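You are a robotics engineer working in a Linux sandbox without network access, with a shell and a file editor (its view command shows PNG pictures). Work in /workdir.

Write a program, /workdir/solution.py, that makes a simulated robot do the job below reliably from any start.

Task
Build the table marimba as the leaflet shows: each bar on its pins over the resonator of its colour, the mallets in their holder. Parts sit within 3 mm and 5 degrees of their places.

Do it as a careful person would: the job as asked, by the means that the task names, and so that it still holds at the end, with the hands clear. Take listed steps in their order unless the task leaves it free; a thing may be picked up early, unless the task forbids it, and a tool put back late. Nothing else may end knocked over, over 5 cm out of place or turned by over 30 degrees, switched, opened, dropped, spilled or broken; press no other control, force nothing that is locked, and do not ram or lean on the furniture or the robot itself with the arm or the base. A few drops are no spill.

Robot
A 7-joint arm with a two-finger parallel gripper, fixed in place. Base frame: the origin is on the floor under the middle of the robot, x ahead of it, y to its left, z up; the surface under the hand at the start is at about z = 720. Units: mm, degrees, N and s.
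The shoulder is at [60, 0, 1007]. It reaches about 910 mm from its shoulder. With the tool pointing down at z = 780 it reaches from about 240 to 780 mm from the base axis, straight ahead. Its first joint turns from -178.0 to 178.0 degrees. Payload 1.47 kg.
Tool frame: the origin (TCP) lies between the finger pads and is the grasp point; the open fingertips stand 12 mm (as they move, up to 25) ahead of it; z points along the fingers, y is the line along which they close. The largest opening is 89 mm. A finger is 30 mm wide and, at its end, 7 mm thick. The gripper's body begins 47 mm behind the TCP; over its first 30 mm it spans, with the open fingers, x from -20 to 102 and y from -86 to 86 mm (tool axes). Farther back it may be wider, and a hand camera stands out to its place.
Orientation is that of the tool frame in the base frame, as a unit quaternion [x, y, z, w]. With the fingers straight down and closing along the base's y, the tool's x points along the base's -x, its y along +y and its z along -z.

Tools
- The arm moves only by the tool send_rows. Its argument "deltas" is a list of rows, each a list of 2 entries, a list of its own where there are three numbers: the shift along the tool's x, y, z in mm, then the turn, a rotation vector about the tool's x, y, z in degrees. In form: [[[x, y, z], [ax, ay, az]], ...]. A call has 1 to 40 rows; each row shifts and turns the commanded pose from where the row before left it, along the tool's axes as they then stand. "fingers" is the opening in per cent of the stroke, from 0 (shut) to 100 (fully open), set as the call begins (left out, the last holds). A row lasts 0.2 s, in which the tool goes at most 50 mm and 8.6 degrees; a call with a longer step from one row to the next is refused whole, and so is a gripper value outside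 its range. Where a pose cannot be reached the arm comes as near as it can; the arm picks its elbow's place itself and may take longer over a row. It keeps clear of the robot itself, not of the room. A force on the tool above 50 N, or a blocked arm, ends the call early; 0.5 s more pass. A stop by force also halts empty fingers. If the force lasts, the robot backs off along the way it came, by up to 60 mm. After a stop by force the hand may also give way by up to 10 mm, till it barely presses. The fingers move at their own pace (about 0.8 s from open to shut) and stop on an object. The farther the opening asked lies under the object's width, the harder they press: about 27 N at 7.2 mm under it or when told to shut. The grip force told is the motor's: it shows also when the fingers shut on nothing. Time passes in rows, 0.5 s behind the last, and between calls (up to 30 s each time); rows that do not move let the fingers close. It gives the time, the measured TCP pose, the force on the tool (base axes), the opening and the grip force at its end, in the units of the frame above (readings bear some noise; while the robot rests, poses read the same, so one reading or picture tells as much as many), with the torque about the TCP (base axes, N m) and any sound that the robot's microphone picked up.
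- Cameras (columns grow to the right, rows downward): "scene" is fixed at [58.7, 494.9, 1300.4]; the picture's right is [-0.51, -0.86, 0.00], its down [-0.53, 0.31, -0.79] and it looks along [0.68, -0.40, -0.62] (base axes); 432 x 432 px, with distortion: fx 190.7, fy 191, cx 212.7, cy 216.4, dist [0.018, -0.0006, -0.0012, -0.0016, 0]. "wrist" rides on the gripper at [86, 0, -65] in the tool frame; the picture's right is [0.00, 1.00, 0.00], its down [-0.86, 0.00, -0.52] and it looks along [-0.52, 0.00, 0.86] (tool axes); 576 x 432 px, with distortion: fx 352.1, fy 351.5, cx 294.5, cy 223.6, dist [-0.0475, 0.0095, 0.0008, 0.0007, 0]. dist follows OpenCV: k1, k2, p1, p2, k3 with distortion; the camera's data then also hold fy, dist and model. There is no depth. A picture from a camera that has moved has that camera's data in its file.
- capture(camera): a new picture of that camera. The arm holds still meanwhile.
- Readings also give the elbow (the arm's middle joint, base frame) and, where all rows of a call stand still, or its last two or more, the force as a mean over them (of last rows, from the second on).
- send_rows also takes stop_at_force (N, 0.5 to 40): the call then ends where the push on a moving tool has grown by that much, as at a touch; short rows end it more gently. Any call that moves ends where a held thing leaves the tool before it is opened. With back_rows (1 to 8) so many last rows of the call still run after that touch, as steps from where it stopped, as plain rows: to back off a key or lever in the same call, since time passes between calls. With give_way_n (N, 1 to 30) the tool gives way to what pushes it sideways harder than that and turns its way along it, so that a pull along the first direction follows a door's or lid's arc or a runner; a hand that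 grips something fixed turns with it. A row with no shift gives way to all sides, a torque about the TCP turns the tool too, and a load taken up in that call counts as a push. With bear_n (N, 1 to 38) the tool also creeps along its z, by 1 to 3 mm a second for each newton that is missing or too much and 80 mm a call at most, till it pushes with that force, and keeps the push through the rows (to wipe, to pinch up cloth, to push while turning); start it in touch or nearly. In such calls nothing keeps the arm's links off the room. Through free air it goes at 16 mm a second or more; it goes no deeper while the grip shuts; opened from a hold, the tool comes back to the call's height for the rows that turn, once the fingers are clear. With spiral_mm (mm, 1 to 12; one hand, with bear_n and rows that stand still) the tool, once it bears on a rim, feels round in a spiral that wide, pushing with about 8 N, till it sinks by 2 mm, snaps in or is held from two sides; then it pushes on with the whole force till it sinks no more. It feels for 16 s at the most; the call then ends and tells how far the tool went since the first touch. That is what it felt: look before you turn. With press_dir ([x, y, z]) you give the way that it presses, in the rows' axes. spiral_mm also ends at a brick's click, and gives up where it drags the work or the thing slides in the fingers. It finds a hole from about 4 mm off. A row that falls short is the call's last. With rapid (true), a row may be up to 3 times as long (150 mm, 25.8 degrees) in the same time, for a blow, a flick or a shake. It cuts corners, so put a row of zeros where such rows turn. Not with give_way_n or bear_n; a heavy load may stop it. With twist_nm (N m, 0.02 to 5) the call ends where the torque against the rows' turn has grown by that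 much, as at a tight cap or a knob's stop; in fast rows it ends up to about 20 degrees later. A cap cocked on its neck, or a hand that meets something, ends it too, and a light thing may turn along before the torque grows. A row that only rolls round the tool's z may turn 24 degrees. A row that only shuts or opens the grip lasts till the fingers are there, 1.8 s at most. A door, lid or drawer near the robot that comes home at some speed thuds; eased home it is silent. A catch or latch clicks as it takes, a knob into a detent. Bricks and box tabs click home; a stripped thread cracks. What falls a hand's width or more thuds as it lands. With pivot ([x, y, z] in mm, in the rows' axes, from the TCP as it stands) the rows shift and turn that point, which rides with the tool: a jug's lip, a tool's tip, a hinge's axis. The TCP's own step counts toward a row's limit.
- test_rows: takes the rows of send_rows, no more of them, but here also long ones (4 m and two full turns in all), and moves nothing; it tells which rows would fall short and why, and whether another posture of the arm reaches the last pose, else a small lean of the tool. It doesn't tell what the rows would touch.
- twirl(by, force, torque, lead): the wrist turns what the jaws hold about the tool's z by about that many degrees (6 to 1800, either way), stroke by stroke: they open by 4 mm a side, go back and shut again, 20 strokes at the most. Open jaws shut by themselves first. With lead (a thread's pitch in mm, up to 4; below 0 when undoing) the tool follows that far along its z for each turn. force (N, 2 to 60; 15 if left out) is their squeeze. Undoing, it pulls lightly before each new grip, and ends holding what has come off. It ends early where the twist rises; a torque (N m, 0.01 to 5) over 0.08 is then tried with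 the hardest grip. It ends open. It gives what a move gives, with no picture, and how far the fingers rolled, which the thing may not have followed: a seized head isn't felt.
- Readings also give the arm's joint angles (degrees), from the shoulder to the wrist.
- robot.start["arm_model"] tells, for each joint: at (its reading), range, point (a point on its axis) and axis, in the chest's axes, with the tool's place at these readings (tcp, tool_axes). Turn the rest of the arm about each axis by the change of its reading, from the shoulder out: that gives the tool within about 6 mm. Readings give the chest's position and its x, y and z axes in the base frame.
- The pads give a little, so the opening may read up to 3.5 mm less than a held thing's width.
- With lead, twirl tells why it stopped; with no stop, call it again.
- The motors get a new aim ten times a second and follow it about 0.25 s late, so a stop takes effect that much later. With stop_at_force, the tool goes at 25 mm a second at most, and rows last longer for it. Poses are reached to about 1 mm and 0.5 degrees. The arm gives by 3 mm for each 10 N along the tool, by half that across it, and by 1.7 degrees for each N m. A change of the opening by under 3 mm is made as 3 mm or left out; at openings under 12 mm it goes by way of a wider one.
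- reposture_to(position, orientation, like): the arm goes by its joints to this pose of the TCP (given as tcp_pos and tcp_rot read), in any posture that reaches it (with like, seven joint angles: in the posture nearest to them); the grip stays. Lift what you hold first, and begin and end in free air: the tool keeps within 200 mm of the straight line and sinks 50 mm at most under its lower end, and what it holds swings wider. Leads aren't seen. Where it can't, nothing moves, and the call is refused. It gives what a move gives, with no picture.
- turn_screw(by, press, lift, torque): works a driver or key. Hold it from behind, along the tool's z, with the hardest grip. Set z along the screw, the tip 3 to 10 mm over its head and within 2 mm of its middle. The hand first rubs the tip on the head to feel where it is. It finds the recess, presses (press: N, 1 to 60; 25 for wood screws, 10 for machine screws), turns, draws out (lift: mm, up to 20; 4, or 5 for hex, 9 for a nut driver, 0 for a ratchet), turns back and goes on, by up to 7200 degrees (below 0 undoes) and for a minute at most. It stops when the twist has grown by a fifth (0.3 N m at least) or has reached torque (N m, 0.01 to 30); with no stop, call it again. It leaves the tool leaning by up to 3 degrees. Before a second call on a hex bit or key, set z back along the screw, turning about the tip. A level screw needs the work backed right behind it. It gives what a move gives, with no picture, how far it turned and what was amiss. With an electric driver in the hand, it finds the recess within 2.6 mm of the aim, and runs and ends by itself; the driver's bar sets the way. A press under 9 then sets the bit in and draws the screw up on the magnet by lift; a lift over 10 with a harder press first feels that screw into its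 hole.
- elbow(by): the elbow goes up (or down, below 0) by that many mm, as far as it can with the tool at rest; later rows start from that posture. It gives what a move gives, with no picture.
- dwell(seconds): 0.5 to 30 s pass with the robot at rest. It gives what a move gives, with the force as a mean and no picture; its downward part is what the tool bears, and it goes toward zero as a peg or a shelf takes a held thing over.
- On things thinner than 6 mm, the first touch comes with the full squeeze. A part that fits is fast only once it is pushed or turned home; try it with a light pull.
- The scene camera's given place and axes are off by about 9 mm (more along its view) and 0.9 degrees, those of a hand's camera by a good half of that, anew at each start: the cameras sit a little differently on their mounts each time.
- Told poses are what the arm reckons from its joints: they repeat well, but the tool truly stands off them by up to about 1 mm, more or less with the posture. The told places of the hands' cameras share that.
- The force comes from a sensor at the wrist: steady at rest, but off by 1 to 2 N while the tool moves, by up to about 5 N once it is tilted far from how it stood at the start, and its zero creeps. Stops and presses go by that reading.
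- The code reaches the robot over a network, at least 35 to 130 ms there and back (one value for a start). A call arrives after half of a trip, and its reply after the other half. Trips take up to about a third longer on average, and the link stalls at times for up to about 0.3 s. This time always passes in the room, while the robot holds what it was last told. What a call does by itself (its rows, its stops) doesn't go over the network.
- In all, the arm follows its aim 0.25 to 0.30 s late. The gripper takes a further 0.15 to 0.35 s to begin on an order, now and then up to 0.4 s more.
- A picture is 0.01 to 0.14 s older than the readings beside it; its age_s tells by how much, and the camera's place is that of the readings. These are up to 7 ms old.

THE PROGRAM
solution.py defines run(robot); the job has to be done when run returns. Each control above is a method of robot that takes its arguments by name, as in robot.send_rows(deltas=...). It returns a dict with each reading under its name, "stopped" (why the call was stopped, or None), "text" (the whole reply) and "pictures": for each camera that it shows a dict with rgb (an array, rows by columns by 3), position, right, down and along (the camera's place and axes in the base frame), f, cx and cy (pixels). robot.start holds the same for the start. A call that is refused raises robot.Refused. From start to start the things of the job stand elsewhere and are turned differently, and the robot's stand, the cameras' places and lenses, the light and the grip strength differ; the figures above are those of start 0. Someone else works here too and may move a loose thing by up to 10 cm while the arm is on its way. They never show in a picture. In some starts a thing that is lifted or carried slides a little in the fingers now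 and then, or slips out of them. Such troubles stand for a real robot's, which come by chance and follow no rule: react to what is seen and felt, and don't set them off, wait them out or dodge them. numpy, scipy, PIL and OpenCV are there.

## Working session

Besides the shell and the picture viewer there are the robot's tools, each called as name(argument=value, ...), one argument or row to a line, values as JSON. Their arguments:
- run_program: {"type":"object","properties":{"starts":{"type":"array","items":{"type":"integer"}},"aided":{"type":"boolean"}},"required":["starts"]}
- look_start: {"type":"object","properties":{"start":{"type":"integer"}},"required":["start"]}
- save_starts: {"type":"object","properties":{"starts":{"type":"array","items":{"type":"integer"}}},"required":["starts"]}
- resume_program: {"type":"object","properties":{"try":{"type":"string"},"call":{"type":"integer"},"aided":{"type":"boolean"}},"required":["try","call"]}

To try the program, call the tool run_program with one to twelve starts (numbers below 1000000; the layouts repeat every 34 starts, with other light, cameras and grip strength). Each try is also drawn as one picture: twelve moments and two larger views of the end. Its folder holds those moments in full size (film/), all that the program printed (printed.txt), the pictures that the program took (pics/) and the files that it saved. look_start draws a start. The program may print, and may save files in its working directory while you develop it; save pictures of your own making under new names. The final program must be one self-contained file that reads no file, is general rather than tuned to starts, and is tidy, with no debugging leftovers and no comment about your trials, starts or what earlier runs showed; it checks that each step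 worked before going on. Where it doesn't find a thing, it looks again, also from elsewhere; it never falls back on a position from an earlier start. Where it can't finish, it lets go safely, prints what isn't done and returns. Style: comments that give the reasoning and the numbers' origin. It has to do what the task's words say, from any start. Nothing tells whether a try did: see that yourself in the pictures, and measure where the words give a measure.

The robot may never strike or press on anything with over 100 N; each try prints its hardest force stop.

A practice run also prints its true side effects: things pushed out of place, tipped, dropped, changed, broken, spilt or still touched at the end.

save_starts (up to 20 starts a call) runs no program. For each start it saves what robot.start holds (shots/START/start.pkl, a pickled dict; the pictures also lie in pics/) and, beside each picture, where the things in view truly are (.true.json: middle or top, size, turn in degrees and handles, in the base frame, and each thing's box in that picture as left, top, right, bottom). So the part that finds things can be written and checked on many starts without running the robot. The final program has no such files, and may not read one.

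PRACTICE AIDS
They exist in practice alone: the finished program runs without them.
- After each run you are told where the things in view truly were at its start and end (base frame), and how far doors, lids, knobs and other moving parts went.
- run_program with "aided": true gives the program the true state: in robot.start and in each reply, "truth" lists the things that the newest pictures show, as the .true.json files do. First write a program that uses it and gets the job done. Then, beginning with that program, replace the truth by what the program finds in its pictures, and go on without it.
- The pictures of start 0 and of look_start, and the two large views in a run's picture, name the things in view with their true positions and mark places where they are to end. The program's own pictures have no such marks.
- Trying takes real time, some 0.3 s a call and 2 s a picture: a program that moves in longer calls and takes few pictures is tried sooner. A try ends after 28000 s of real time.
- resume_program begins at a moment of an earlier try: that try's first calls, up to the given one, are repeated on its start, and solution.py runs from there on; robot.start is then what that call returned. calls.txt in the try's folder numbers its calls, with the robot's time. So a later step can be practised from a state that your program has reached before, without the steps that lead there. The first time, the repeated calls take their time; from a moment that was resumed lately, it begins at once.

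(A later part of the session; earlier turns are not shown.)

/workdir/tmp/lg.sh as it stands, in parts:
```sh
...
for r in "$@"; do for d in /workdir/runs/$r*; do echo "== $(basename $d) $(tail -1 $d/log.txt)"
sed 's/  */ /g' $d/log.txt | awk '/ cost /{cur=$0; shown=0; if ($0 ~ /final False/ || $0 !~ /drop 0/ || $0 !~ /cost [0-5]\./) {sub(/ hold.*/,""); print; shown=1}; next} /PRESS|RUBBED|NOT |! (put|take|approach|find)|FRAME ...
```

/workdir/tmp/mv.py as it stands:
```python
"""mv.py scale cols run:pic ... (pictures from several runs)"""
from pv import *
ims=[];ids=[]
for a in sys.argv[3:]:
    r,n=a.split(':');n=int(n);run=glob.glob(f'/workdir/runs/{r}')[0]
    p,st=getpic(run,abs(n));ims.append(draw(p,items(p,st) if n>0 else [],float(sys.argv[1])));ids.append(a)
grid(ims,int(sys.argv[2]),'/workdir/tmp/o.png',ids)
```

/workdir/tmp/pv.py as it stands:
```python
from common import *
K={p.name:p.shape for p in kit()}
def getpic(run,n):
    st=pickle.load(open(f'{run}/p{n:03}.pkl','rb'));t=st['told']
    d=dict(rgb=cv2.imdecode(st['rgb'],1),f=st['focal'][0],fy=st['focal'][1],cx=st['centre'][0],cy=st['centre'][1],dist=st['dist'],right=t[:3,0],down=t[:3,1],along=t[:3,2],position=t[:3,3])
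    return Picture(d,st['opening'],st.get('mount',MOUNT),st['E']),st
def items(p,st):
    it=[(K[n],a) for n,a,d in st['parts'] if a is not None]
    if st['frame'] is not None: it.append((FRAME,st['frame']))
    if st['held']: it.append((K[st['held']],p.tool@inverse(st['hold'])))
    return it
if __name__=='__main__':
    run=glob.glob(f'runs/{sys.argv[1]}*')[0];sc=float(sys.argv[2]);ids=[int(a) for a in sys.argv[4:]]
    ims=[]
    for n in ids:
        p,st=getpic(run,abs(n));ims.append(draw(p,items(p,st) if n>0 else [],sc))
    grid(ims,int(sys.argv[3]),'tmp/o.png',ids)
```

run_program(
  starts=[49,55,64,66,52,59,60,79,91,95,76,44],
)

```text
start 49: the program ran to its end; ended at 710 s after 457 calls; force stops 0; side effects: none; picture: runs/033_start49/film.png
truly, at the start (base frame, mm): red resonator middle [540.0, 260.0, 781.0], turned -90.0 degrees; red marimba bar middle [393.0, -350.0, 742.0], turned -90.0 degrees; orange resonator middle [611.0, -297.0, 777.0], turned -179.0 degrees; orange marimba bar middle [416.0, 178.0, 741.0], turned -89.0 degrees; yellow resonator middle [539.0, 416.0, 764.0], turned -92.0 degrees; yellow marimba bar middle [393.0, 315.0, 742.0], turned -90.0 degrees; green resonator middle [469.0, -412.0, 769.0], turned 162.0 degrees; green marimba bar middle [393.0, -295.0, 742.0], turned -90.0 degrees; teal resonator middle [584.0, 193.0, 765.0], turned 33.0 degrees; teal marimba bar middle [376.0, 420.0, 733.0], turned -144.0 degrees; blue resonator middle [616.0, -355.0, 761.0], turned -161.0 degrees; blue marimba bar middle [345.0, -410.0, 742.0], turned 82.0 degrees; purple resonator middle [605.0, 353.0, 757.0], turned 133.0 degrees; purple marimba bar middle [332.0, 261.0, 740.0], turned 101.0 degrees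; inlaid front panel middle [401.0, -40.0, 753.0], turned -90.0 degrees; pin rail middle [357.0, -40.0, 745.0], turned -90.0 degrees
truly, at the end (base frame, mm): red marimba bar middle [526.0, 100.0, 870.0], turned -90.0 degrees; orange marimba bar middle [526.0, 55.0, 870.0], turned 90.0 degrees; yellow marimba bar middle [525.0, 10.0, 870.0], turned -90.0 degrees; green resonator middle [525.0, -35.0, 817.0], turned -90.0 degrees; green marimba bar middle [526.0, -35.0, 870.0], turned -90.0 degrees; teal resonator middle [526.0, -80.0, 821.0], turned 0.0 degrees; teal marimba bar middle [526.0, -81.0, 870.0], turned 90.0 degrees; blue resonator middle [525.0, -125.0, 825.0], turned 180.0 degrees; blue marimba bar middle [525.0, -125.0, 870.0], turned 90.0 degrees; purple resonator middle [525.0, -171.0, 829.0], turned 0.0 degrees; purple marimba bar middle [526.0, -170.0, 870.0], turned 90.0 degrees; inlaid front panel middle [459.0, -38.0, 805.0], turned -90.0 degrees; pin rail middle [485.0, -35.0, 866.0], turned -87.0 degrees; marimba mallet middle [500.0, -230.0, 857.0], turned 29.0 degrees; pin rail middle [565.0, -36.0, 866.0], turned 87.0 degrees; marimba mallet middle [551.0, -232.0, 857.0], turned -91.0 degrees
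The marimba is built.

start 55: the program ran to its end; ended at 746 s after 445 calls; force stops 0; side effects: none; picture: runs/033_start55/film.png
truly, at the start (base frame, mm): red resonator middle [490.0, 360.0, 781.0], turned -90.0 degrees; red marimba bar middle [343.0, -250.0, 742.0], turned -90.0 degrees; orange resonator middle [538.0, -183.0, 777.0], turned -155.0 degrees; orange marimba bar middle [343.0, 305.0, 742.0], turned -90.0 degrees; yellow resonator middle [553.0, 574.0, 734.0], turned -76.0 degrees; yellow marimba bar middle [343.0, 415.0, 742.0], turned -90.0 degrees; green resonator middle [545.0, -256.0, 769.0], turned -9.0 degrees; green marimba bar middle [343.0, -195.0, 742.0], turned -90.0 degrees; teal resonator middle [545.0, 322.0, 765.0], turned -70.0 degrees; teal marimba bar middle [338.0, 530.0, 735.0], turned -144.0 degrees; blue resonator middle [490.0, -250.0, 761.0], turned -90.0 degrees; blue marimba bar middle [343.0, -305.0, 742.0], turned -90.0 degrees; purple resonator middle [568.0, 449.0, 757.0], turned -171.0 degrees; purple marimba bar middle [343.0, 360.0, 742.0], turned -90.0 degrees; inlaid front panel middle [351.0, 60.0, 753.0], turned -90.0 degrees; pin rail middle [307.0, 60.0, 745.0], turned -90.0 degrees
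truly, at the end (base frame, mm): red resonator middle [476.0, 200.0, 805.0], turned 0.0 degrees; red marimba bar middle [475.0, 200.0, 870.0], turned -90.0 degrees; orange resonator middle [475.0, 155.0, 809.0], turned 0.0 degrees; orange marimba bar middle [475.0, 155.0, 870.0], turned -90.0 degrees; yellow marimba bar middle [475.0, 110.0, 870.0], turned 90.0 degrees; green resonator middle [476.0, 65.0, 817.0], turned 0.0 degrees; green marimba bar middle [475.0, 65.0, 870.0], turned -90.0 degrees; teal resonator middle [475.0, 20.0, 821.0], turned 0.0 degrees; teal marimba bar middle [476.0, 19.0, 870.0], turned 90.0 degrees; blue resonator middle [476.0, -25.0, 825.0], turned 180.0 degrees; blue marimba bar middle [476.0, -25.0, 870.0], turned -90.0 degrees; purple resonator middle [476.0, -70.0, 829.0], turned 90.0 degrees; purple marimba bar middle [476.0, -70.0, 870.0], turned -90.0 degrees; inlaid front panel middle [409.0, 65.0, 820.0], turned -90.0 degrees; pin rail middle [515.0, 65.0, 866.0], turned -93.0 degrees; marimba mallet middle [450.0, -130.0, 857.0], turned 0.0 degrees
yellow bar: the yellow bar slipped out of the fingers
The marimba is built.

start 64: the program ran to its end; ended at 848 s after 504 calls; force stops 0; side effects: none; picture: runs/033_start64/film.png
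truly, at the start (base frame, mm): red resonator middle [640.0, 230.0, 743.0], turned -45.0 degrees; red marimba bar middle [443.0, -300.0, 742.0], turned -90.0 degrees; orange resonator middle [444.0, -386.0, 777.0], turned -31.0 degrees; orange marimba bar middle [443.0, 255.0, 742.0], turned -90.0 degrees; yellow resonator middle [590.0, 420.0, 773.0], turned -90.0 degrees; yellow marimba bar middle [509.0, 432.0, 735.0], turned 8.0 degrees; green resonator middle [348.0, -361.0, 769.0], turned 81.0 degrees; green marimba bar middle [443.0, -245.0, 742.0], turned -90.0 degrees; teal resonator middle [641.0, 328.0, 765.0], turned -43.0 degrees; teal marimba bar middle [404.0, 490.0, 731.0], turned 124.0 degrees; blue resonator middle [590.0, -300.0, 761.0], turned -90.0 degrees; blue marimba bar middle [660.0, -334.0, 735.0], turned -169.0 degrees; purple resonator middle [659.0, 388.0, 757.0], turned -164.0 degrees; purple marimba bar middle [443.0, 310.0, 742.0], turned -90.0 degrees; inlaid front panel middle [451.0, 10.0, 753.0], turned -90.0 degrees; pin rail middle [407.0, 10.0, 745.0], turned -90.0 degrees
truly, at the end (base frame, mm): red resonator middle [575.0, 149.0, 805.0], turned 0.0 degrees; red marimba bar middle [574.0, 149.0, 870.0], turned -90.0 degrees; orange marimba bar middle [574.0, 105.0, 870.0], turned -90.0 degrees; yellow marimba bar middle [575.0, 59.0, 870.0], turned -90.0 degrees; green resonator middle [575.0, 14.0, 817.0], turned -180.0 degrees; green marimba bar middle [575.0, 14.0, 870.0], turned -90.0 degrees; teal resonator middle [575.0, -31.0, 821.0], turned -180.0 degrees; teal marimba bar middle [575.0, -31.0, 870.0], turned 90.0 degrees; blue resonator middle [575.0, -76.0, 825.0], turned -180.0 degrees; blue marimba bar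 middle [575.0, -76.0, 870.0], turned -90.0 degrees; purple resonator middle [575.0, -121.0, 829.0], turned 90.0 degrees; purple marimba bar middle [575.0, -121.0, 870.0], turned -90.0 degrees; inlaid front panel middle [509.0, 15.0, 820.0], turned -90.0 degrees; pin rail middle [615.0, 14.0, 866.0], turned -93.0 degrees; marimba mallet middle [550.0, -181.0, 857.0], turned -32.0 degrees; pin rail middle [535.0, 14.0, 866.0], turned -86.0 degrees
red resonator: the red resonator did not stay in its place
orange resonator: it has left its place
The marimba is built.

start 66: the program ran to its end; ended at 728 s after 426 calls; force stops 0; side effects: none; picture: runs/033_start66/film.png
truly, at the start (base frame, mm): red resonator middle [678.0, 325.0, 743.0], turned -105.0 degrees; red marimba bar middle [443.0, -250.0, 742.0], turned -90.0 degrees; orange resonator middle [331.0, -194.0, 768.0], turned -117.0 degrees; orange marimba bar middle [443.0, 293.0, 742.0], turned 100.0 degrees; yellow resonator middle [590.0, 470.0, 773.0], turned -90.0 degrees; yellow marimba bar middle [370.0, 537.0, 726.0], turned -61.0 degrees; green resonator middle [634.0, -330.0, 769.0], turned -169.0 degrees; green marimba bar middle [443.0, -195.0, 742.0], turned -90.0 degrees; teal resonator middle [590.0, 305.0, 765.0], turned -90.0 degrees; teal marimba bar middle [531.0, 521.0, 733.0], turned -14.0 degrees; blue resonator middle [662.0, -226.0, 761.0], turned 3.0 degrees; blue marimba bar middle [353.0, -314.0, 736.0], turned -109.0 degrees; purple resonator middle [677.0, 465.0, 757.0], turned 61.0 degrees; purple marimba bar middle [443.0, 360.0, 742.0], turned -90.0 degrees; inlaid front panel middle [451.0, 60.0, 753.0], turned -90.0 degrees; pin rail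 middle [407.0, 60.0, 745.0], turned -90.0 degrees
truly, at the end (base frame, mm): red resonator middle [575.0, 200.0, 805.0], turned 0.0 degrees; red marimba bar middle [576.0, 200.0, 870.0], turned -90.0 degrees; orange marimba bar middle [576.0, 155.0, 870.0], turned 90.0 degrees; yellow marimba bar middle [576.0, 110.0, 870.0], turned -90.0 degrees; green resonator middle [576.0, 65.0, 817.0], turned -90.0 degrees; green marimba bar middle [575.0, 65.0, 870.0], turned -90.0 degrees; teal resonator middle [575.0, 20.0, 821.0], turned -90.0 degrees; teal marimba bar middle [575.0, 19.0, 870.0], turned -90.0 degrees; blue resonator middle [575.0, -25.0, 825.0], turned -90.0 degrees; blue marimba bar middle [576.0, -25.0, 870.0], turned -90.0 degrees; purple resonator middle [575.0, -70.0, 829.0], turned -90.0 degrees; purple marimba bar middle [575.0, -70.0, 870.0], turned -90.0 degrees; inlaid front panel middle [509.0, 65.0, 820.0], turned -90.0 degrees; pin rail middle [535.0, 65.0, 866.0], turned -87.0 degrees; marimba mallet middle [601.0, -130.0, 857.0], turned 1.0 degrees; pin rail middle [615.0, 65.0, 866.0], turned -93.0 degrees
The marimba is built.

start 52: the program ran to its end; ended at 719 s after 424 calls; force stops 0; side effects: none; picture: runs/033_start52/film.png
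truly, at the start (base frame, mm): red resonator middle [590.0, 210.0, 781.0], turned -90.0 degrees; red marimba bar middle [443.0, -400.0, 742.0], turned -90.0 degrees; orange resonator middle [640.0, -331.0, 777.0], turned -5.0 degrees; orange marimba bar middle [443.0, 155.0, 742.0], turned -90.0 degrees; yellow resonator middle [656.0, 403.0, 734.0], turned -115.0 degrees; yellow marimba bar middle [443.0, 265.0, 742.0], turned -90.0 degrees; green resonator middle [658.0, -396.0, 769.0], turned 150.0 degrees; green marimba bar middle [443.0, -345.0, 742.0], turned -90.0 degrees; teal resonator middle [666.0, 156.0, 765.0], turned -97.0 degrees; teal marimba bar middle [492.0, 371.0, 736.0], turned 134.0 degrees; blue resonator middle [655.0, -462.0, 761.0], turned 36.0 degrees; blue marimba bar middle [415.0, -488.0, 741.0], turned -133.0 degrees; purple resonator middle [678.0, 327.0, 757.0], turned -81.0 degrees; purple marimba bar middle [443.0, 210.0, 742.0], turned -90.0 degrees; inlaid front panel middle [451.0, -90.0, 753.0], turned -90.0 degrees; pin rail middle [407.0, -90.0, 745.0], turned -90.0 degrees
truly, at the end (base frame, mm): red resonator middle [575.0, 49.0, 805.0], turned 0.0 degrees; red marimba bar middle [576.0, 50.0, 870.0], turned -90.0 degrees; orange marimba bar middle [575.0, 4.0, 870.0], turned -90.0 degrees; yellow marimba bar middle [576.0, -40.0, 870.0], turned -90.0 degrees; green resonator middle [575.0, -85.0, 817.0], turned -180.0 degrees; green marimba bar middle [575.0, -85.0, 870.0], turned -90.0 degrees; teal resonator middle [575.0, -130.0, 821.0], turned 90.0 degrees; teal marimba bar middle [575.0, -131.0, 870.0], turned 90.0 degrees; blue resonator middle [575.0, -176.0, 825.0], turned 0.0 degrees; blue marimba bar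 middle [575.0, -176.0, 870.0], turned -90.0 degrees; purple resonator middle [575.0, -220.0, 829.0], turned -180.0 degrees; purple marimba bar middle [576.0, -221.0, 870.0], turned -90.0 degrees; inlaid front panel middle [509.0, -84.0, 820.0], turned -90.0 degrees; pin rail middle [535.0, -85.0, 866.0], turned -87.0 degrees; marimba mallet middle [550.0, -284.0, 857.0], turned -92.0 degrees; pin rail middle [615.0, -86.0, 866.0], turned 86.0 degrees
The marimba is built.

start 59: the program ran to its end; ended at 693 s after 407 calls; force stops 0; side effects: none; picture: runs/033_start59/film.png
truly, at the start (base frame, mm): red resonator middle [590.0, 310.0, 781.0], turned -90.0 degrees; red marimba bar middle [443.0, -300.0, 742.0], turned -90.0 degrees; orange resonator middle [590.0, -245.0, 777.0], turned -90.0 degrees; orange marimba bar middle [443.0, 255.0, 742.0], turned -90.0 degrees; yellow resonator middle [654.0, 393.0, 773.0], turned 148.0 degrees; yellow marimba bar middle [491.0, 494.0, 726.0], turned -94.0 degrees; green resonator middle [590.0, -355.0, 769.0], turned -90.0 degrees; green marimba bar middle [443.0, -245.0, 742.0], turned -90.0 degrees; teal resonator middle [683.0, 315.0, 765.0], turned -41.0 degrees; teal marimba bar middle [381.0, 462.0, 734.0], turned -5.0 degrees; blue resonator middle [653.0, -266.0, 761.0], turned -156.0 degrees; blue marimba bar middle [372.0, -386.0, 735.0], turned 65.0 degrees; purple resonator middle [590.0, 365.0, 757.0], turned -90.0 degrees; purple marimba bar middle [445.0, 339.0, 742.0], turned -120.0 degrees; inlaid front panel middle [451.0, 10.0, 753.0], turned -90.0 degrees; pin rail middle [407.0, 10.0, 745.0], turned -90.0 degrees
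truly, at the end (base frame, mm): red marimba bar middle [575.0, 150.0, 870.0], turned -90.0 degrees; orange resonator middle [575.0, 105.0, 809.0], turned 0.0 degrees; orange marimba bar middle [574.0, 105.0, 870.0], turned -90.0 degrees; yellow resonator middle [575.0, 60.0, 813.0], turned -180.0 degrees; yellow marimba bar middle [575.0, 60.0, 870.0], turned -90.0 degrees; green resonator middle [575.0, 15.0, 817.0], turned 90.0 degrees; green marimba bar middle [575.0, 15.0, 870.0], turned -90.0 degrees; teal resonator middle [575.0, -30.0, 821.0], turned -180.0 degrees; teal marimba bar middle [576.0, -30.0, 870.0], turned -90.0 degrees; blue resonator middle [575.0, -75.0, 825.0], turned 180.0 degrees; blue marimba bar middle [575.0, -76.0, 870.0], turned 90.0 degrees; purple resonator middle [575.0, -121.0, 829.0], turned 180.0 degrees; purple marimba bar middle [576.0, -120.0, 870.0], turned -90.0 degrees; inlaid front panel middle [509.0, 14.0, 820.0], turned 90.0 degrees; pin rail middle [615.0, 15.0, 866.0], turned -93.0 degrees; marimba mallet middle [550.0, -180.0, 857.0], turned -31.0 degrees
The marimba is built.

start 60: the program ran to its end; ended at 1605 s after 875 calls; force stops 0; side effects: none; picture: runs/033_start60/film.png
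truly, at the start (base frame, mm): red resonator middle [540.0, 410.0, 781.0], turned -90.0 degrees; red marimba bar middle [393.0, -200.0, 742.0], turned -90.0 degrees; orange resonator middle [603.0, -167.0, 777.0], turned -104.0 degrees; orange marimba bar middle [393.0, 355.0, 742.0], turned -90.0 degrees; yellow resonator middle [540.0, 520.0, 773.0], turned -90.0 degrees; yellow marimba bar middle [393.0, 465.0, 742.0], turned -90.0 degrees; green resonator middle [613.0, -224.0, 769.0], turned 143.0 degrees; green marimba bar middle [393.0, -145.0, 742.0], turned -90.0 degrees; teal resonator middle [603.0, 371.0, 765.0], turned 36.0 degrees; teal marimba bar middle [455.0, 564.0, 737.0], turned -20.0 degrees; blue resonator middle [494.0, -261.0, 761.0], turned 88.0 degrees; blue marimba bar middle [393.0, -255.0, 742.0], turned -90.0 degrees; purple resonator middle [615.0, 528.0, 757.0], turned 53.0 degrees; purple marimba bar middle [345.0, 417.0, 742.0], turned -89.0 degrees; inlaid front panel middle [401.0, 110.0, 753.0], turned -90.0 degrees; pin rail middle [357.0, 110.0, 745.0], turned -90.0 degrees
truly, at the end (base frame, mm): red resonator middle [524.0, 249.0, 805.0], turned 0.0 degrees; red marimba bar middle [524.0, 248.0, 875.0], turned 90.0 degrees; orange marimba bar middle [523.0, 204.0, 870.0], turned -89.0 degrees; yellow resonator middle [524.0, 159.0, 813.0], turned 0.0 degrees; yellow marimba bar middle [523.0, 159.0, 870.0], turned -89.0 degrees; green resonator middle [524.0, 115.0, 817.0], turned -90.0 degrees; green marimba bar middle [524.0, 114.0, 870.0], turned -89.0 degrees; teal resonator middle [525.0, 69.0, 821.0], turned 90.0 degrees; teal marimba bar middle [524.0, 68.0, 870.0], turned 90.0 degrees; blue resonator middle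 [524.0, 24.0, 825.0], turned 90.0 degrees; blue marimba bar middle [524.0, 23.0, 870.0], turned -90.0 degrees; purple resonator middle [524.0, -20.0, 829.0], turned 90.0 degrees; purple marimba bar middle [525.0, -22.0, 870.0], turned -90.0 degrees; inlaid front panel middle [457.0, 117.0, 803.0], turned -91.0 degrees; pin rail middle [564.0, 114.0, 866.0], turned -93.0 degrees; marimba mallet middle [546.0, -82.0, 857.0], turned -60.0 degrees
red bar: the red bar did not stay in its place
red bar: it has left its place
red bar: it has left its place
red bar: it has left its place
red bar: the red bar did not stay in its place
red bar: it has left its place
red bar: it has left its place
The marimba is built.

start 79: the program ran to its end; ended at 817 s after 496 calls; force stops 0; side effects: none; picture: runs/033_start79/film.png
truly, at the start (base frame, mm): red resonator middle [540.0, 260.0, 781.0], turned -90.0 degrees; red marimba bar middle [393.0, -350.0, 742.0], turned -90.0 degrees; orange resonator middle [591.0, -342.0, 777.0], turned -57.0 degrees; orange marimba bar middle [277.0, 305.0, 730.0], turned 177.0 degrees; yellow resonator middle [587.0, 461.0, 734.0], turned 168.0 degrees; yellow marimba bar middle [433.0, 176.0, 740.0], turned -92.0 degrees; green marimba bar middle [393.0, -295.0, 742.0], turned -90.0 degrees; teal resonator middle [617.0, 220.0, 765.0], turned 172.0 degrees; teal marimba bar middle [454.0, 396.0, 739.0], turned 56.0 degrees; blue resonator middle [591.0, -437.0, 761.0], turned 71.0 degrees; blue marimba bar middle [377.0, -433.0, 740.0], turned 39.0 degrees; purple resonator middle [624.0, 375.0, 757.0], turned 111.0 degrees; purple marimba bar middle [367.0, 264.0, 740.0], turned 36.0 degrees; inlaid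 front panel middle [401.0, -40.0, 753.0], turned -90.0 degrees; pin rail middle [357.0, -40.0, 745.0], turned -90.0 degrees; marimba mallet middle [540.0, -465.0, 808.0], turned -90.0 degrees
truly, at the end (base frame, mm): red resonator middle [526.0, 99.0, 805.0], turned 0.0 degrees; red marimba bar middle [526.0, 100.0, 870.0], turned -90.0 degrees; orange resonator middle [525.0, 55.0, 809.0], turned 90.0 degrees; orange marimba bar middle [526.0, 55.0, 870.0], turned 90.0 degrees; yellow marimba bar middle [526.0, 10.0, 870.0], turned 90.0 degrees; green resonator middle [526.0, -35.0, 817.0], turned -90.0 degrees; green marimba bar middle [525.0, -35.0, 870.0], turned -90.0 degrees; teal resonator middle [525.0, -81.0, 821.0], turned 90.0 degrees; teal marimba bar middle [525.0, -80.0, 870.0], turned 90.0 degrees; blue resonator middle [525.0, -125.0, 825.0], turned -90.0 degrees; blue marimba bar middle [526.0, -125.0, 870.0], turned 90.0 degrees; purple resonator middle [525.0, -170.0, 829.0], turned 180.0 degrees; purple marimba bar middle [526.0, -171.0, 870.0], turned 90.0 degrees; inlaid front panel middle [459.0, -34.0, 820.0], turned -90.0 degrees; pin rail middle [485.0, -35.0, 866.0], turned -87.0 degrees; marimba mallet middle [551.0, -230.0, 857.0], turned 5.0 degrees
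purple resonator: the fingers did not close on the purple resonator as they should
The marimba is built.

start 91: the program ran to its end; ended at 943 s after 576 calls; force stops 0; side effects: none; picture: runs/033_start91/film.png
truly, at the start (base frame, mm): red resonator middle [633.0, 314.0, 743.0], turned 9.0 degrees; red marimba bar middle [443.0, -300.0, 742.0], turned -90.0 degrees; orange resonator middle [654.0, -318.0, 777.0], turned 59.0 degrees; orange marimba bar middle [443.0, 255.0, 742.0], turned -90.0 degrees; yellow resonator middle [590.0, 420.0, 773.0], turned -90.0 degrees; yellow marimba bar middle [443.0, 365.0, 742.0], turned -90.0 degrees; green resonator middle [590.0, -355.0, 769.0], turned -90.0 degrees; green marimba bar middle [478.0, -251.0, 742.0], turned -95.0 degrees; teal resonator middle [632.0, 239.0, 765.0], turned -13.0 degrees; teal marimba bar middle [434.0, 459.0, 737.0], turned 124.0 degrees; blue resonator middle [638.0, -368.0, 761.0], turned -90.0 degrees; blue marimba bar middle [443.0, -355.0, 742.0], turned -90.0 degrees; purple resonator middle [669.0, 521.0, 734.0], turned -109.0 degrees; purple marimba bar middle [443.0, 310.0, 742.0], turned -90.0 degrees; inlaid front panel middle [451.0, 10.0, 753.0], turned -90.0 degrees; pin rail middle [407.0, 10.0, 745.0], turned -90.0 degrees
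truly, at the end (base frame, mm): red marimba bar middle [575.0, 150.0, 870.0], turned -90.0 degrees; orange marimba bar middle [574.0, 105.0, 870.0], turned -90.0 degrees; yellow marimba bar middle [575.0, 59.0, 870.0], turned -90.0 degrees; green resonator middle [575.0, 14.0, 817.0], turned 90.0 degrees; green marimba bar middle [576.0, 15.0, 870.0], turned -90.0 degrees; teal resonator middle [574.0, -31.0, 821.0], turned -180.0 degrees; teal marimba bar middle [576.0, -31.0, 870.0], turned 90.0 degrees; blue resonator middle [575.0, -76.0, 825.0], turned -90.0 degrees; blue marimba bar middle [575.0, -76.0, 870.0], turned -90.0 degrees; purple resonator middle [575.0, -120.0, 829.0], turned -90.0 degrees; purple marimba bar middle [575.0, -121.0, 870.0], turned -90.0 degrees; inlaid front panel middle [508.0, 13.0, 820.0], turned 90.0 degrees; pin rail middle [535.0, 14.0, 866.0], turned 94.0 degrees; marimba mallet middle [600.0, -181.0, 857.0], turned -94.0 degrees; pin rail middle [615.0, 15.0, 866.0], turned -93.0 degrees; marimba mallet middle [550.0, -181.0, 857.0], turned 29.0 degrees
purple resonator: the fingers did not close on the purple resonator as they should
panel: it has left its place
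panel: a move was cut short
The marimba is built.

start 95: the program ran to its end; ended at 804 s after 464 calls; force stops 0; side effects: none; picture: runs/033_start95/film.png
truly, at the start (base frame, mm): red resonator middle [507.0, 209.0, 748.0], turned 1.0 degrees; red marimba bar middle [343.0, -300.0, 742.0], turned -90.0 degrees; orange resonator middle [542.0, -250.0, 777.0], turned -129.0 degrees; orange marimba bar middle [343.0, 255.0, 742.0], turned -90.0 degrees; yellow resonator middle [568.0, 431.0, 773.0], turned 172.0 degrees; yellow marimba bar middle [335.0, 490.0, 726.0], turned -101.0 degrees; green resonator middle [449.0, -365.0, 769.0], turned 43.0 degrees; green marimba bar middle [343.0, -245.0, 742.0], turned -90.0 degrees; teal resonator middle [553.0, 284.0, 765.0], turned -7.0 degrees; teal marimba bar middle [343.0, 420.0, 742.0], turned -90.0 degrees; blue resonator middle [534.0, -325.0, 761.0], turned -179.0 degrees; blue marimba bar middle [343.0, -355.0, 742.0], turned -90.0 degrees; purple resonator middle [490.0, 365.0, 757.0], turned -90.0 degrees; purple marimba bar middle [292.0, 345.0, 742.0], turned -110.0 degrees; inlaid front panel middle [351.0, 10.0, 753.0], turned -90.0 degrees; pin rail middle [307.0, 10.0, 745.0], turned -90.0 degrees
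truly, at the end (base frame, mm): red resonator middle [475.0, 149.0, 805.0], turned 180.0 degrees; red marimba bar middle [475.0, 149.0, 870.0], turned -90.0 degrees; orange marimba bar middle [476.0, 105.0, 870.0], turned 90.0 degrees; yellow marimba bar middle [475.0, 60.0, 870.0], turned -90.0 degrees; green resonator middle [475.0, 14.0, 817.0], turned 90.0 degrees; green marimba bar middle [476.0, 15.0, 870.0], turned -90.0 degrees; teal resonator middle [475.0, -30.0, 821.0], turned -90.0 degrees; teal marimba bar middle [476.0, -30.0, 870.0], turned -90.0 degrees; blue resonator middle [476.0, -76.0, 825.0], turned 90.0 degrees; blue marimba bar middle [476.0, -76.0, 870.0], turned -90.0 degrees; purple resonator middle [475.0, -120.0, 829.0], turned -180.0 degrees; purple marimba bar middle [476.0, -120.0, 870.0], turned -90.0 degrees; inlaid front panel middle [409.0, 14.0, 820.0], turned -90.0 degrees; pin rail middle [435.0, 15.0, 866.0], turned -87.0 degrees; marimba mallet middle [450.0, -180.0, 857.0], turned 28.0 degrees; pin rail middle [516.0, 14.0, 866.0], turned -93.0 degrees
rail: the rail slipped out of the fingers
orange bar: the orange bar slipped out of the fingers
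The marimba is built.

start 76: the program ran to its end; ended at 713 s after 431 calls; force stops 0; side effects: none; picture: runs/033_start76/film.png
truly, at the start (base frame, mm): red resonator middle [704.0, 297.0, 746.0], turned -174.0 degrees; red marimba bar middle [493.0, -250.0, 742.0], turned -90.0 degrees; orange resonator middle [596.0, -187.0, 777.0], turned -82.0 degrees; orange marimba bar middle [493.0, 305.0, 742.0], turned -90.0 degrees; yellow resonator middle [726.0, 487.0, 773.0], turned 161.0 degrees; yellow marimba bar middle [400.0, 424.0, 735.0], turned 4.0 degrees; green resonator middle [714.0, -228.0, 769.0], turned -110.0 degrees; green marimba bar middle [493.0, -195.0, 742.0], turned -90.0 degrees; teal resonator middle [640.0, 305.0, 765.0], turned -90.0 degrees; teal marimba bar middle [520.0, 498.0, 740.0], turned -111.0 degrees; blue resonator middle [691.0, -338.0, 761.0], turned 167.0 degrees; blue marimba bar middle [493.0, -305.0, 742.0], turned -90.0 degrees; purple resonator middle [640.0, 415.0, 757.0], turned -90.0 degrees; purple marimba bar middle [530.0, 389.0, 742.0], turned 41.0 degrees; inlaid front panel middle [501.0, 60.0, 753.0], turned -90.0 degrees; pin rail middle [457.0, 60.0, 745.0], turned -90.0 degrees
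truly, at the end (base frame, mm): red resonator middle [625.0, 200.0, 805.0], turned 90.0 degrees; red marimba bar middle [626.0, 200.0, 870.0], turned -90.0 degrees; orange resonator middle [626.0, 155.0, 809.0], turned 0.0 degrees; orange marimba bar middle [625.0, 155.0, 870.0], turned -90.0 degrees; yellow resonator middle [626.0, 110.0, 813.0], turned -180.0 degrees; yellow marimba bar middle [626.0, 110.0, 870.0], turned -90.0 degrees; green resonator middle [626.0, 65.0, 817.0], turned 0.0 degrees; green marimba bar middle [626.0, 66.0, 870.0], turned -90.0 degrees; teal resonator middle [626.0, 19.0, 821.0], turned -90.0 degrees; teal marimba bar middle [625.0, 20.0, 870.0], turned 90.0 degrees; blue resonator middle [626.0, -26.0, 825.0], turned 0.0 degrees; blue marimba bar middle [626.0, -25.0, 870.0], turned -90.0 degrees; purple resonator middle [625.0, -70.0, 829.0], turned 180.0 degrees; purple marimba bar middle [625.0, -70.0, 870.0], turned -90.0 degrees; inlaid front panel middle [559.0, 65.0, 820.0], turned -90.0 degrees; pin rail middle [666.0, 65.0, 866.0], turned -94.0 degrees
The marimba is built.

start 44: the program ran to its end; ended at 721 s after 414 calls; force stops 0; side effects: none; picture: runs/033_start44/film.png
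truly, at the start (base frame, mm): red resonator middle [669.0, 221.0, 743.0], turned -165.0 degrees; red marimba bar middle [443.0, -350.0, 742.0], turned -90.0 degrees; orange resonator middle [656.0, -425.0, 777.0], turned -59.0 degrees; orange marimba bar middle [443.0, 205.0, 742.0], turned -90.0 degrees; yellow resonator middle [671.0, 360.0, 773.0], turned 27.0 degrees; yellow marimba bar middle [346.0, 380.0, 735.0], turned -165.0 degrees; green resonator middle [535.0, -411.0, 769.0], turned -137.0 degrees; green marimba bar middle [443.0, -295.0, 742.0], turned -90.0 degrees; teal resonator middle [590.0, 205.0, 765.0], turned -90.0 degrees; teal marimba bar middle [475.0, 389.0, 741.0], turned -111.0 degrees; blue resonator middle [643.0, -350.0, 761.0], turned -23.0 degrees; blue marimba bar middle [426.0, -408.0, 742.0], turned -98.0 degrees; purple resonator middle [590.0, 315.0, 757.0], turned -90.0 degrees; purple marimba bar middle [443.0, 260.0, 742.0], turned -90.0 degrees; inlaid front panel middle [451.0, -40.0, 753.0], turned -90.0 degrees; pin rail middle [407.0, -40.0, 745.0], turned -90.0 degrees
truly, at the end (base frame, mm): red resonator middle [575.0, 100.0, 805.0], turned -1.0 degrees; red marimba bar middle [575.0, 100.0, 870.0], turned -90.0 degrees; orange resonator middle [575.0, 54.0, 809.0], turned 0.0 degrees; orange marimba bar middle [574.0, 55.0, 870.0], turned -90.0 degrees; yellow resonator middle [576.0, 10.0, 813.0], turned 90.0 degrees; yellow marimba bar middle [575.0, 10.0, 870.0], turned -90.0 degrees; green resonator middle [575.0, -36.0, 817.0], turned -180.0 degrees; green marimba bar middle [575.0, -35.0, 870.0], turned -90.0 degrees; teal resonator middle [575.0, -81.0, 821.0], turned 90.0 degrees; teal marimba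 bar middle [576.0, -80.0, 870.0], turned -90.0 degrees; blue resonator middle [575.0, -125.0, 825.0], turned -90.0 degrees; blue marimba bar middle [576.0, -125.0, 870.0], turned 90.0 degrees; purple resonator middle [575.0, -170.0, 829.0], turned 180.0 degrees; purple marimba bar middle [576.0, -171.0, 870.0], turned -90.0 degrees; inlaid front panel middle [509.0, -35.0, 820.0], turned -90.0 degrees; pin rail middle [536.0, -36.0, 866.0], turned -87.0 degrees
The marimba is built.
```

```bash
cd /workdir && for s in 49 60 91; do echo == $s; sed 's/  */ /g' runs/033_start$s/log.txt | awk '/PANEL/{f=1} /RAIL \[/{if(f) exit} f' | grep -v "sits .*resonator" | cut -c1-170 | head -45; done
```

```text
== 49
[295] PANEL [401. -41. 753.] cost 1.0 w6/20 tilt 10/10 drop 0 final True hold [-4.35 0. 24.65]
[302] pic 34 lag [ 0.16 0.3 0.15 -0.12 -0.03 -0. ] q [-15. -11. 0. 150. 14. 45. 66.]
[302] approach: moved [ 0.3 2.51 -0. -0. 0. -0.04]
[310] took: width 5.9 21.9 F [-0.4, 0.0, -0.8]
[314] pic 35 lag [ 0.39 0.23 0.12 -0.16 -0.05 0.08] q [-13. -8. 3. 135. 12. 55. 72.]
[314] held: change [ 0. 0.12 1.09 0.03 0.58 -0.11] edges 0.84 paint 1.00 n 21
[316] start_in 4 0 [0. 0. 0. 0. 0. 0.] W [-0.3 0.2 0.2 -0.11 -0.06 0.02]
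[317] start_in 10 0 [0. 0. 0. 0. 0. 0.] W [-0.1 0.3 0.8 -0.17 -0.03 0.02]
[322] lowered [-0.01 0.2 -3.05 -0.44 -0.13 0.09] F [-0.6, 0.1, 0.3] T [-0.22, -0.08, -0.02]
[325] pic 36 lag [ 0.38 -0.69 0.27 -0.03 0.01 0.08] q [-13. -7. 2. 135. 13. 56. 72.]
[325] sits panel 1 edges 0.76 n 64 [-0.23 -0. -0. -0. -0. -0.19]
[330] pic 37 lag [-0.35 0.21 0.39 0.01 -0.3 -0.15] q [ 16. -33. -0. 144. -13. 43. -40.]
[333] pic 38 lag [-0.29 -0.32 0.92 -0.1 -0.11 -0.26] q [ -18. -12. -3. 121. 23. 76. -165.]
[338] pic 39 lag [ 0.42 0.11 -0.3 0.02 0.26 -0.01] q [-34. -22. 0. 131. 20. 51. 19.]
[338] sits panel 3 edges 0.71 n 207 [-0.34 -0. 0. -0.01 -0. -0.13]
== 60
[283] PANEL [400. 109. 753.] cost 0.9 w6/20 tilt 10/10 drop 0 final True hold [ 4.35 0. 24.65]
[291] pic 34 lag [-0.4 -0.38 0.24 -0.17 0.04 0.03] q [ 24. -7. 1. 145. -12. 47. -56.]
[291] approach: moved [ 0.23 -2.32 -0. -0. 0. -0.02]
[298] took: width 6.0 27.1 F [-0.2, -0.5, -0.7]
[302] pic 35 lag [ 0.45 -0.11 -0.03 -0.14 0.01 0.03] q [ 21. -4. 0. 130. -11. 57. -62.]
[302] held: change [ 0. -0.25 0.43 -0.01 0. 0.17] edges 0.86 paint 1.00 n 25
[306] RUBBED 4 2 [-1.5 0. 0. 0. 0. 0. ] W [ 1.5 -3.3 0.5 0. -0.07 -0.01]
[312] RUBBED 10 5 [-1.5 -1.5 0. 0. 0. 0. ] W [ 2.5 -1.1 0. 0.08 -0.15 0.03]
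[315] lowered [ 1.29 0.15 32.32 0.21 -0.33 -0.13] F [0.6, -0.4, 0.0] T [0.15, -0.12, 0.04]
[320] PRESS () {'give_way_n': 2} [457.41 117.19 849.5 ] F [0.6, -0.7, 0.5]
[324] pic 36 lag [-1. -0.14 0.37 -0.04 0.04 0. ] q [ 20. -5. 0. 130. -9. 58. -64.]
[324] sits panel 1 edges 0.79 n 64 [-0.84 0. -0. 0. -0. -0.06]
[327] pic 37 lag [-0.07 0.33 0.56 -0.16 0.26 0.13] q [ 36. -18. 1. 131. -23. 48. -13.]
[330] pic 38 lag [ 0.44 -0.05 0.66 0.11 -0.04 -0.05] q [ 1. -18. -1. 128. 25. 66. -146.]
[335] pic 39 lag [-0.47 -0.25 0.22 -0.16 0.08 -0.09] q [-12. -35. 1. 142. 8. 47. 48.]
[335] sits panel 3 edges 0.70 n 177 [-0.22 -0.01 0.01 0. -0.01 0.69]
== 91
[429] PANEL [452. 10. 753.] cost 1.0 w6/20 tilt 10/10 drop 0 final True hold [ 4.35 0. 24.65]
[437] pic 53 lag [ 0.56 -0.22 -0.11 -0.12 -0.03 -0. ] q [ 6. -3. 2. 141. -14. 44. -71.]
[437] approach: moved [-0.12 -1.93 -0. -0. -0. -0.01]
[443] took: width 6.0 27.0 F [-0.1, 0.1, -0.6]
[447] pic 54 lag [ 0.63 -0.1 -0.04 0.04 -0.06 -0.02] q [ 5. 1. 1. 126. -12. 55. -76.]
[447] held: change [-0. -0.04 0.62 0.01 0. 0.08] edges 0.78 paint 1.00 n 14
[452] RUBBED 4 2 [-1.5 0. 0. 0. 0. 0. ] W [ 0.2 -1.8 1. 0.14 -0.03 -0.03]
[453] start_in 10 0 [0. 0. 0. 0. 0. 0.] W [ 0.1 -3.2 1.8 0.24 -0.03 -0.02]
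[455] lowered [ 0.4 -0.38 30.46 0.31 -0.1 -0.06] F [-0.2, 0.0, 0.4] T [0.16, -0.04, 0.01]
[460] PRESS () {'give_way_n': 2} [508.99 19.34 844.9 ] F [0.4, 0.4, 0.0]
[463] pic 55 lag [-0.35 0.32 0.26 0. -0.09 0.07] q [ 5. 0. 2. 126. -11. 56. -78.]
[463] NOT SITTING panel 1 edges 0.29 n 31 [-0.05 0.02 0. -0. 0. 0.03]
[466] pic 56 lag [ 0.29 -0.16 -0.03 -0.11 -0.01 -0.06] q [ 20. -20. 0. 133. -16. 41. -33.]
[470] pic 57 lag [ 0.69 -0.29 -0.38 0.27 -0.09 -0.05] q [ -10. -6. -4. 115. 24. 72. -158.]
[474] pic 58 lag [ 0.55 -0.52 0.38 0.13 -0.02 0.08] q [-24. -19. 1. 129. 16. 46. 30.]
[474] sits panel 3 edges 0.69 n 206 [ 0.15 -0.03 -0.01 -0. 0.01 -0.07]
[477] pic 59 lag [ 0.39 0.74 0.47 0.1 -0.15 0.24] q [ 20. -20. 1. 133. -16. 41. -33.]
[480] pic 60 lag [ 0.13 -0.24 -0.11 -0.12 0.01 -0.24] q [ -8. -6. -4. 115. 24. 72. -157.]
[485] pic 61 lag [ 0.5 -0.45 0.53 0.18 -0. 0.03] q [-24. -19. 0. 129. 16. 46. 30.]
[485] NOT SITTING panel 3 edges 0.66 n 206 [ 0.15 -0.03 -0.01 -0. 0.01 -0.07]
[488] pic 62 lag [0.25 0.3 0.47 0.27 0.01 0.08] q [ 11. -28. -0. 139. -26. 58. 99.]
[492] pic 63 lag [ 0.31 -0.35 0.04 -0.04 0.24 0.13] q [ -5. -27. -1. 139. 25. 57. -97.]
[492] located; missing []
[492] PANEL [509. 41. 810.] cost 1.1 w6/20 tilt 9/10 drop 0 final True hold [ 4.35 0. 24.65]
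[499] pic 64 lag [ 0.19 0.13 -0.2 0.06 0.05 -0.04] q [ -4. 2. 3. 125. 11. 55. -97.]
[499] approach: moved [-0.46 -0.39 0.01 -0.04 -0. 0.08]
[512] took: width 6.0 27.5 F [-0.2, 0.1, -0.5]
[514] ! travel a move was cut short
[514] ! line_up a move was cut short
[514] ! put a move was cut short
[517] ! travel a move was cut short
[523] pic 65 lag [ 0.17 -0.06 0.27 0.01 -0.1 0.04] q [ 20. -20. 1. 133. -16. 41. -33.]
[527] pic 66 lag [-0.01 -0.27 -0.07 0.08 0.05 0.06] q [ -6. -6. -6. 115. 24. 72. -158.]
[531] pic 67 lag [ 0.1 -0.93 -0.05 0.04 0.23 -0.02] q [-24. -19. 0. 129. 16. 46. 31.]
[531] FRAME 3 [-0.02 -1.03 0.17] total [-0.36 -0.56 -0.02]
[534] pic 68 lag [ 0.04 0.02 0.41 0.02 -0.01 -0.02] q [ 12. -28. 1. 139. -26. 58. 99.]
[539] pic 69 lag [ 0.38 -0.76 -0.25 0.24 0.24 0.16] q [ -2. -28. -2. 139. 25. 57. -97.]
[539] located; missing []
[539] PANEL [509. 14. 847.] cost 0.7 w6/20 tilt 7/0 drop 0 final True hold [ 0. 0. 25.03]
[548] pic 70 lag [ 0.48 -0.21 -0.14 0.08 0.12 0.12] q [ -7. -3. 4. 124. 8. 59. 83.]
[548] approach: moved [-0.39 -1.45 0.03 -0.23 -0. -0.39]
[560] took: width 6.0 27.0 F [-0.2, 0.0, -0.6]
[567] pic 71 lag [-0.01 -0.19 -0.09 -0.03 0.12 -0.17] q [ 0. -0. 2. 127. -0. 53. -88.]
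[567] held: change [ 0. -0.15 -2.08 -0.02 0.01 0.21] edges 0.69 paint 1.00 n 9
[573] RUBBED 4 4 [-1.5 1.5 0. 0. 0. 0. ] W [ 2.5 0.4 -0.1 -0.09 -0.09 -0.06]
```

```bash
cd /workdir && export OMP_NUM_THREADS=1 OPENBLAS_NUM_THREADS=1; python tmp/mv.py 0.85 3 033_start49:35 033_start49:36 033_start49:37 033_start49:38 033_start49:39 033_start60:38
```

```text
(no output)
```

View /workdir/tmp/o.png

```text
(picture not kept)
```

```bash
cd /workdir && sed -n '/^class Match/,/^class Search/p' src/c_seeing.py | head -120; sed -n '/^def fit/,/^def /p' src/c_seeing.py
```

```text
class Match:
    """How well pictures bear out a shape at a pose: shares of its edges and paints that are found."""

    def __init__(self, shape, at, pictures, boxes, within=1.0):
        hiding = Boxes.join([boxes, shape.boxes.at(at)])
        hits, edges, agreement, names = [], [], [], []
        points = apply(at, shape.spots[:, :3])
        for picture in pictures:
            index, pixels, normals = picture.edge_points(shape.edges, at, hiding)
            hits.append(np.nan_to_num(abs(picture.find_edges(pixels, normals, 2)), nan=9) < within)
            edges.append(shape.edges[index])
            showing = spots_showing(shape.spots, apply(inverse(at), picture.eye))
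            index = np.nonzero(showing & picture.sees(points, hiding))[0]
            column, row = np.rint(picture.project(points[index])[0]).astype(int).T
            names.append(shape.spots[index, 6].astype(int))
            agreement.append(picture.paints[names[-1], row, column].astype(float))
        hits, edges, agreement, names = (np.concatenate(part) for part in (hits, edges, agreement, names))
        self.count = len(hits)
        self.edges = hits.sum() / (len(hits) + 4)
        # A part that is long in x fits nearly as well when slid along itself; only the edges across its ends tell.
        across_ends = (abs(edges[:, 0]) > shape.corners[-1, 0] - 18) & (abs(edges[:, 3]) < 0.9)
        self.ends = hits[across_ends].sum() / (across_ends.sum() + 3)
        # The shape's first paint is the one that tells it from others; out of sight, it counts as doubtful.
        shares = [agreement[names == name].mean() for name in set(names) if (names == name).sum() > 2]
        self.paint = min(shares + [1.0 if (names == shape.spots[0, 6]).sum() > 2 else 0.2])
        self.score = self.edges + 0.4 * self.paint
        # A thing that is there shows over two thirds of its edges; by chance, up to about half are found.
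        self.good = self.score > 0.92 and self.paint > 0.15
        # Shade and glare can spoil any colour. To confirm a part that is known to be there, its edges will do.
        self.confirms = self.good or (self.edges > 0.85 and self.count > 50)


class Search:
def fit(shape, guess, pictures, boxes, reaches=WIDE, play=LOOSE, axes=np.eye(3)):
    """Moves a shape till its edges lie on those of the pictures."""
    at = guess
    for reach in reaches:
        hiding = Boxes.join([boxes, shape.boxes.at(at)])
        points, offsets, change = (np.concatenate(part) for part in
                                   zip(*(picture.measure(shape, at, hiding, reach) for picture in pictures)))
        pull = (np.array(difference(at, guess)) @ axes).ravel()
        step = robust_step(pose_rows(points, change, at[:3, 3], axes), offsets, reach,
                           1 / np.square(play, dtype=float), pull)
        at = nudge(at, axes @ step[:3], axes @ step[3:])
    return at


class Match:
    """How well pictures bear out a shape at a pose: shares of its edges and paints that are found."""

    def __init__(self, shape, at, pictures, boxes, within=1.0):
        hiding = Boxes.join([boxes, shape.boxes.at(at)])
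        hits, edges, agreement, names = [], [], [], []
        points = apply(at, shape.spots[:, :3])
        for picture in pictures:
            index, pixels, normals = picture.edge_points(shape.edges, at, hiding)
            hits.append(np.nan_to_num(abs(picture.find_edges(pixels, normals, 2)), nan=9) < within)
            edges.append(shape.edges[index])
            showing = spots_showing(shape.spots, apply(inverse(at), picture.eye))
            index = np.nonzero(showing & picture.sees(points, hiding))[0]
            column, row = np.rint(picture.project(points[index])[0]).astype(int).T
            names.append(shape.spots[index, 6].astype(int))
            agreement.append(picture.paints[names[-1], row, column].astype(float))
        hits, edges, agreement, names = (np.concatenate(part) for part in (hits, edges, agreement, names))
        self.count = len(hits)
        self.edges = hits.sum() / (len(hits) + 4)
        # A part that is long in x fits nearly as well when slid along itself; only the edges across its ends tell.
        across_ends = (abs(edges[:, 0]) > shape.corners[-1, 0] - 18) & (abs(edges[:, 3]) < 0.9)
        self.ends = hits[across_ends].sum() / (across_ends.sum() + 3)
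        # The shape's first paint is the one that tells it from others; out of sight, it counts as doubtful.
        shares = [agreement[names == name].mean() for name in set(names) if (names == name).sum() > 2]
        self.paint = min(shares + [1.0 if (names == shape.spots[0, 6]).sum() > 2 else 0.2])
        self.score = self.edges + 0.4 * self.paint
        # A thing that is there shows over two thirds of its edges; by chance, up to about half are found.
        self.good = self.score > 0.92 and self.paint > 0.15
        # Shade and glare can spoil any colour. To confirm a part that is known to be there, its edges will do.
        self.confirms = self.good or (self.edges > 0.85 and self.count > 50)


class Search:
    """A quick and forgiving Match for many poses at once, all of them about the given height."""

    def __init__(self, shape, pictures, boxes, height):
        self.shape, self.pictures, self.boxes = shape, pictures, boxes
        samples = 200 if shape.edges[:, 12].all() else 80       # of a round thing's edges few show at a time
        self.edges = shape.edges[np.random.default_rng(0).permutation(len(shape.edges))[:samples]]
        self.clear = [picture.clear_down_to(height + 35, boxes) for picture in pictures]

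    def scores(self, poses):
        if len(poses) > 2000:
            return np.concatenate([self.scores(poses[k:k + 2000]) for k in range(0, len(poses), 2000)])
        edges, spots, sums = self.edges, self.shape.spots, np.zeros((4, len(poses)))
        for picture, clear in zip(self.pictures, self.clear):
            eyes = np.einsum("ni,nij->nj", picture.eye - poses[:, :3, 3], poses[:, :3, :3])

            def look(points, showing):
                pixels, inside = picture.project(apply(poses, points))
                column, row = np.moveaxis(np.rint(pixels * inside[..., None]).astype(int), -1, 0)
                return pixels, row, column, showing & inside & clear[row, column]

            pixels, row, column, seen = look(edges[:, :3], edges_showing(edges, eyes))
            tangent = picture.project(apply(poses, edges[:, :3] + edges[:, 3:6]))[0] - pixels
            way = np.rint(np.arctan2(tangent[..., 0], -tangent[..., 1]) * 8 / np.pi).astype(int) % 8
            sums[:2] += (picture.slopes[way, row, column] * seen).sum(1, dtype=float), seen.sum(1)
            _, row, column, seen = look(spots[:, :3], spots_showing(spots, eyes))
            sums[2:] += (picture.paints[spots[:, 6].astype(int), row, column] * seen).sum(1, dtype=float), seen.sum(1)
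        return sums[0] / (sums[1] + 8) + sums[2] / (sums[3] + 4)

    def best(self, poses, spread=(4, 4, 4, 6, 6, 6), keep=5):
        """The best few of the guesses that differ, each bettered by random trials (spread: mm, degrees)."""
        corners = apply(poses, self.shape.corners)
        scores, chosen = self.scores(poses), []
        while len(chosen) < keep and scores.max() > 0:
            chosen.append(scores.argmax())
            scores[np.linalg.norm(corners - corners[chosen[-1]], axis=2).max(1) < 15] = 0
        poses, random = poses[chosen or [0]], np.random.default_rng(0)
        for scale in (1, 1, 0.6, 0.35):
            steps = random.normal(size=(60, 6)) * spread * scale
            steps[0] = 0
            trials = np.repeat(poses[:, None], len(steps), 1)
            trials[..., :3, :3] = Rotation.from_rotvec(steps[:, 3:], degrees=True).as_matrix() @ trials[..., :3, :3]
            trials[..., :3, 3] += steps[:, :3]
            scores = self.scores(trials.reshape(-1, 4, 4)).reshape(len(poses), -1)
            poses = trials[np.arange(len(poses)), scores.argmax(1)]
        return poses[np.argsort(-scores.max(1))], -np.sort(-scores.max(1))


def spread_over(places, turns):
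```

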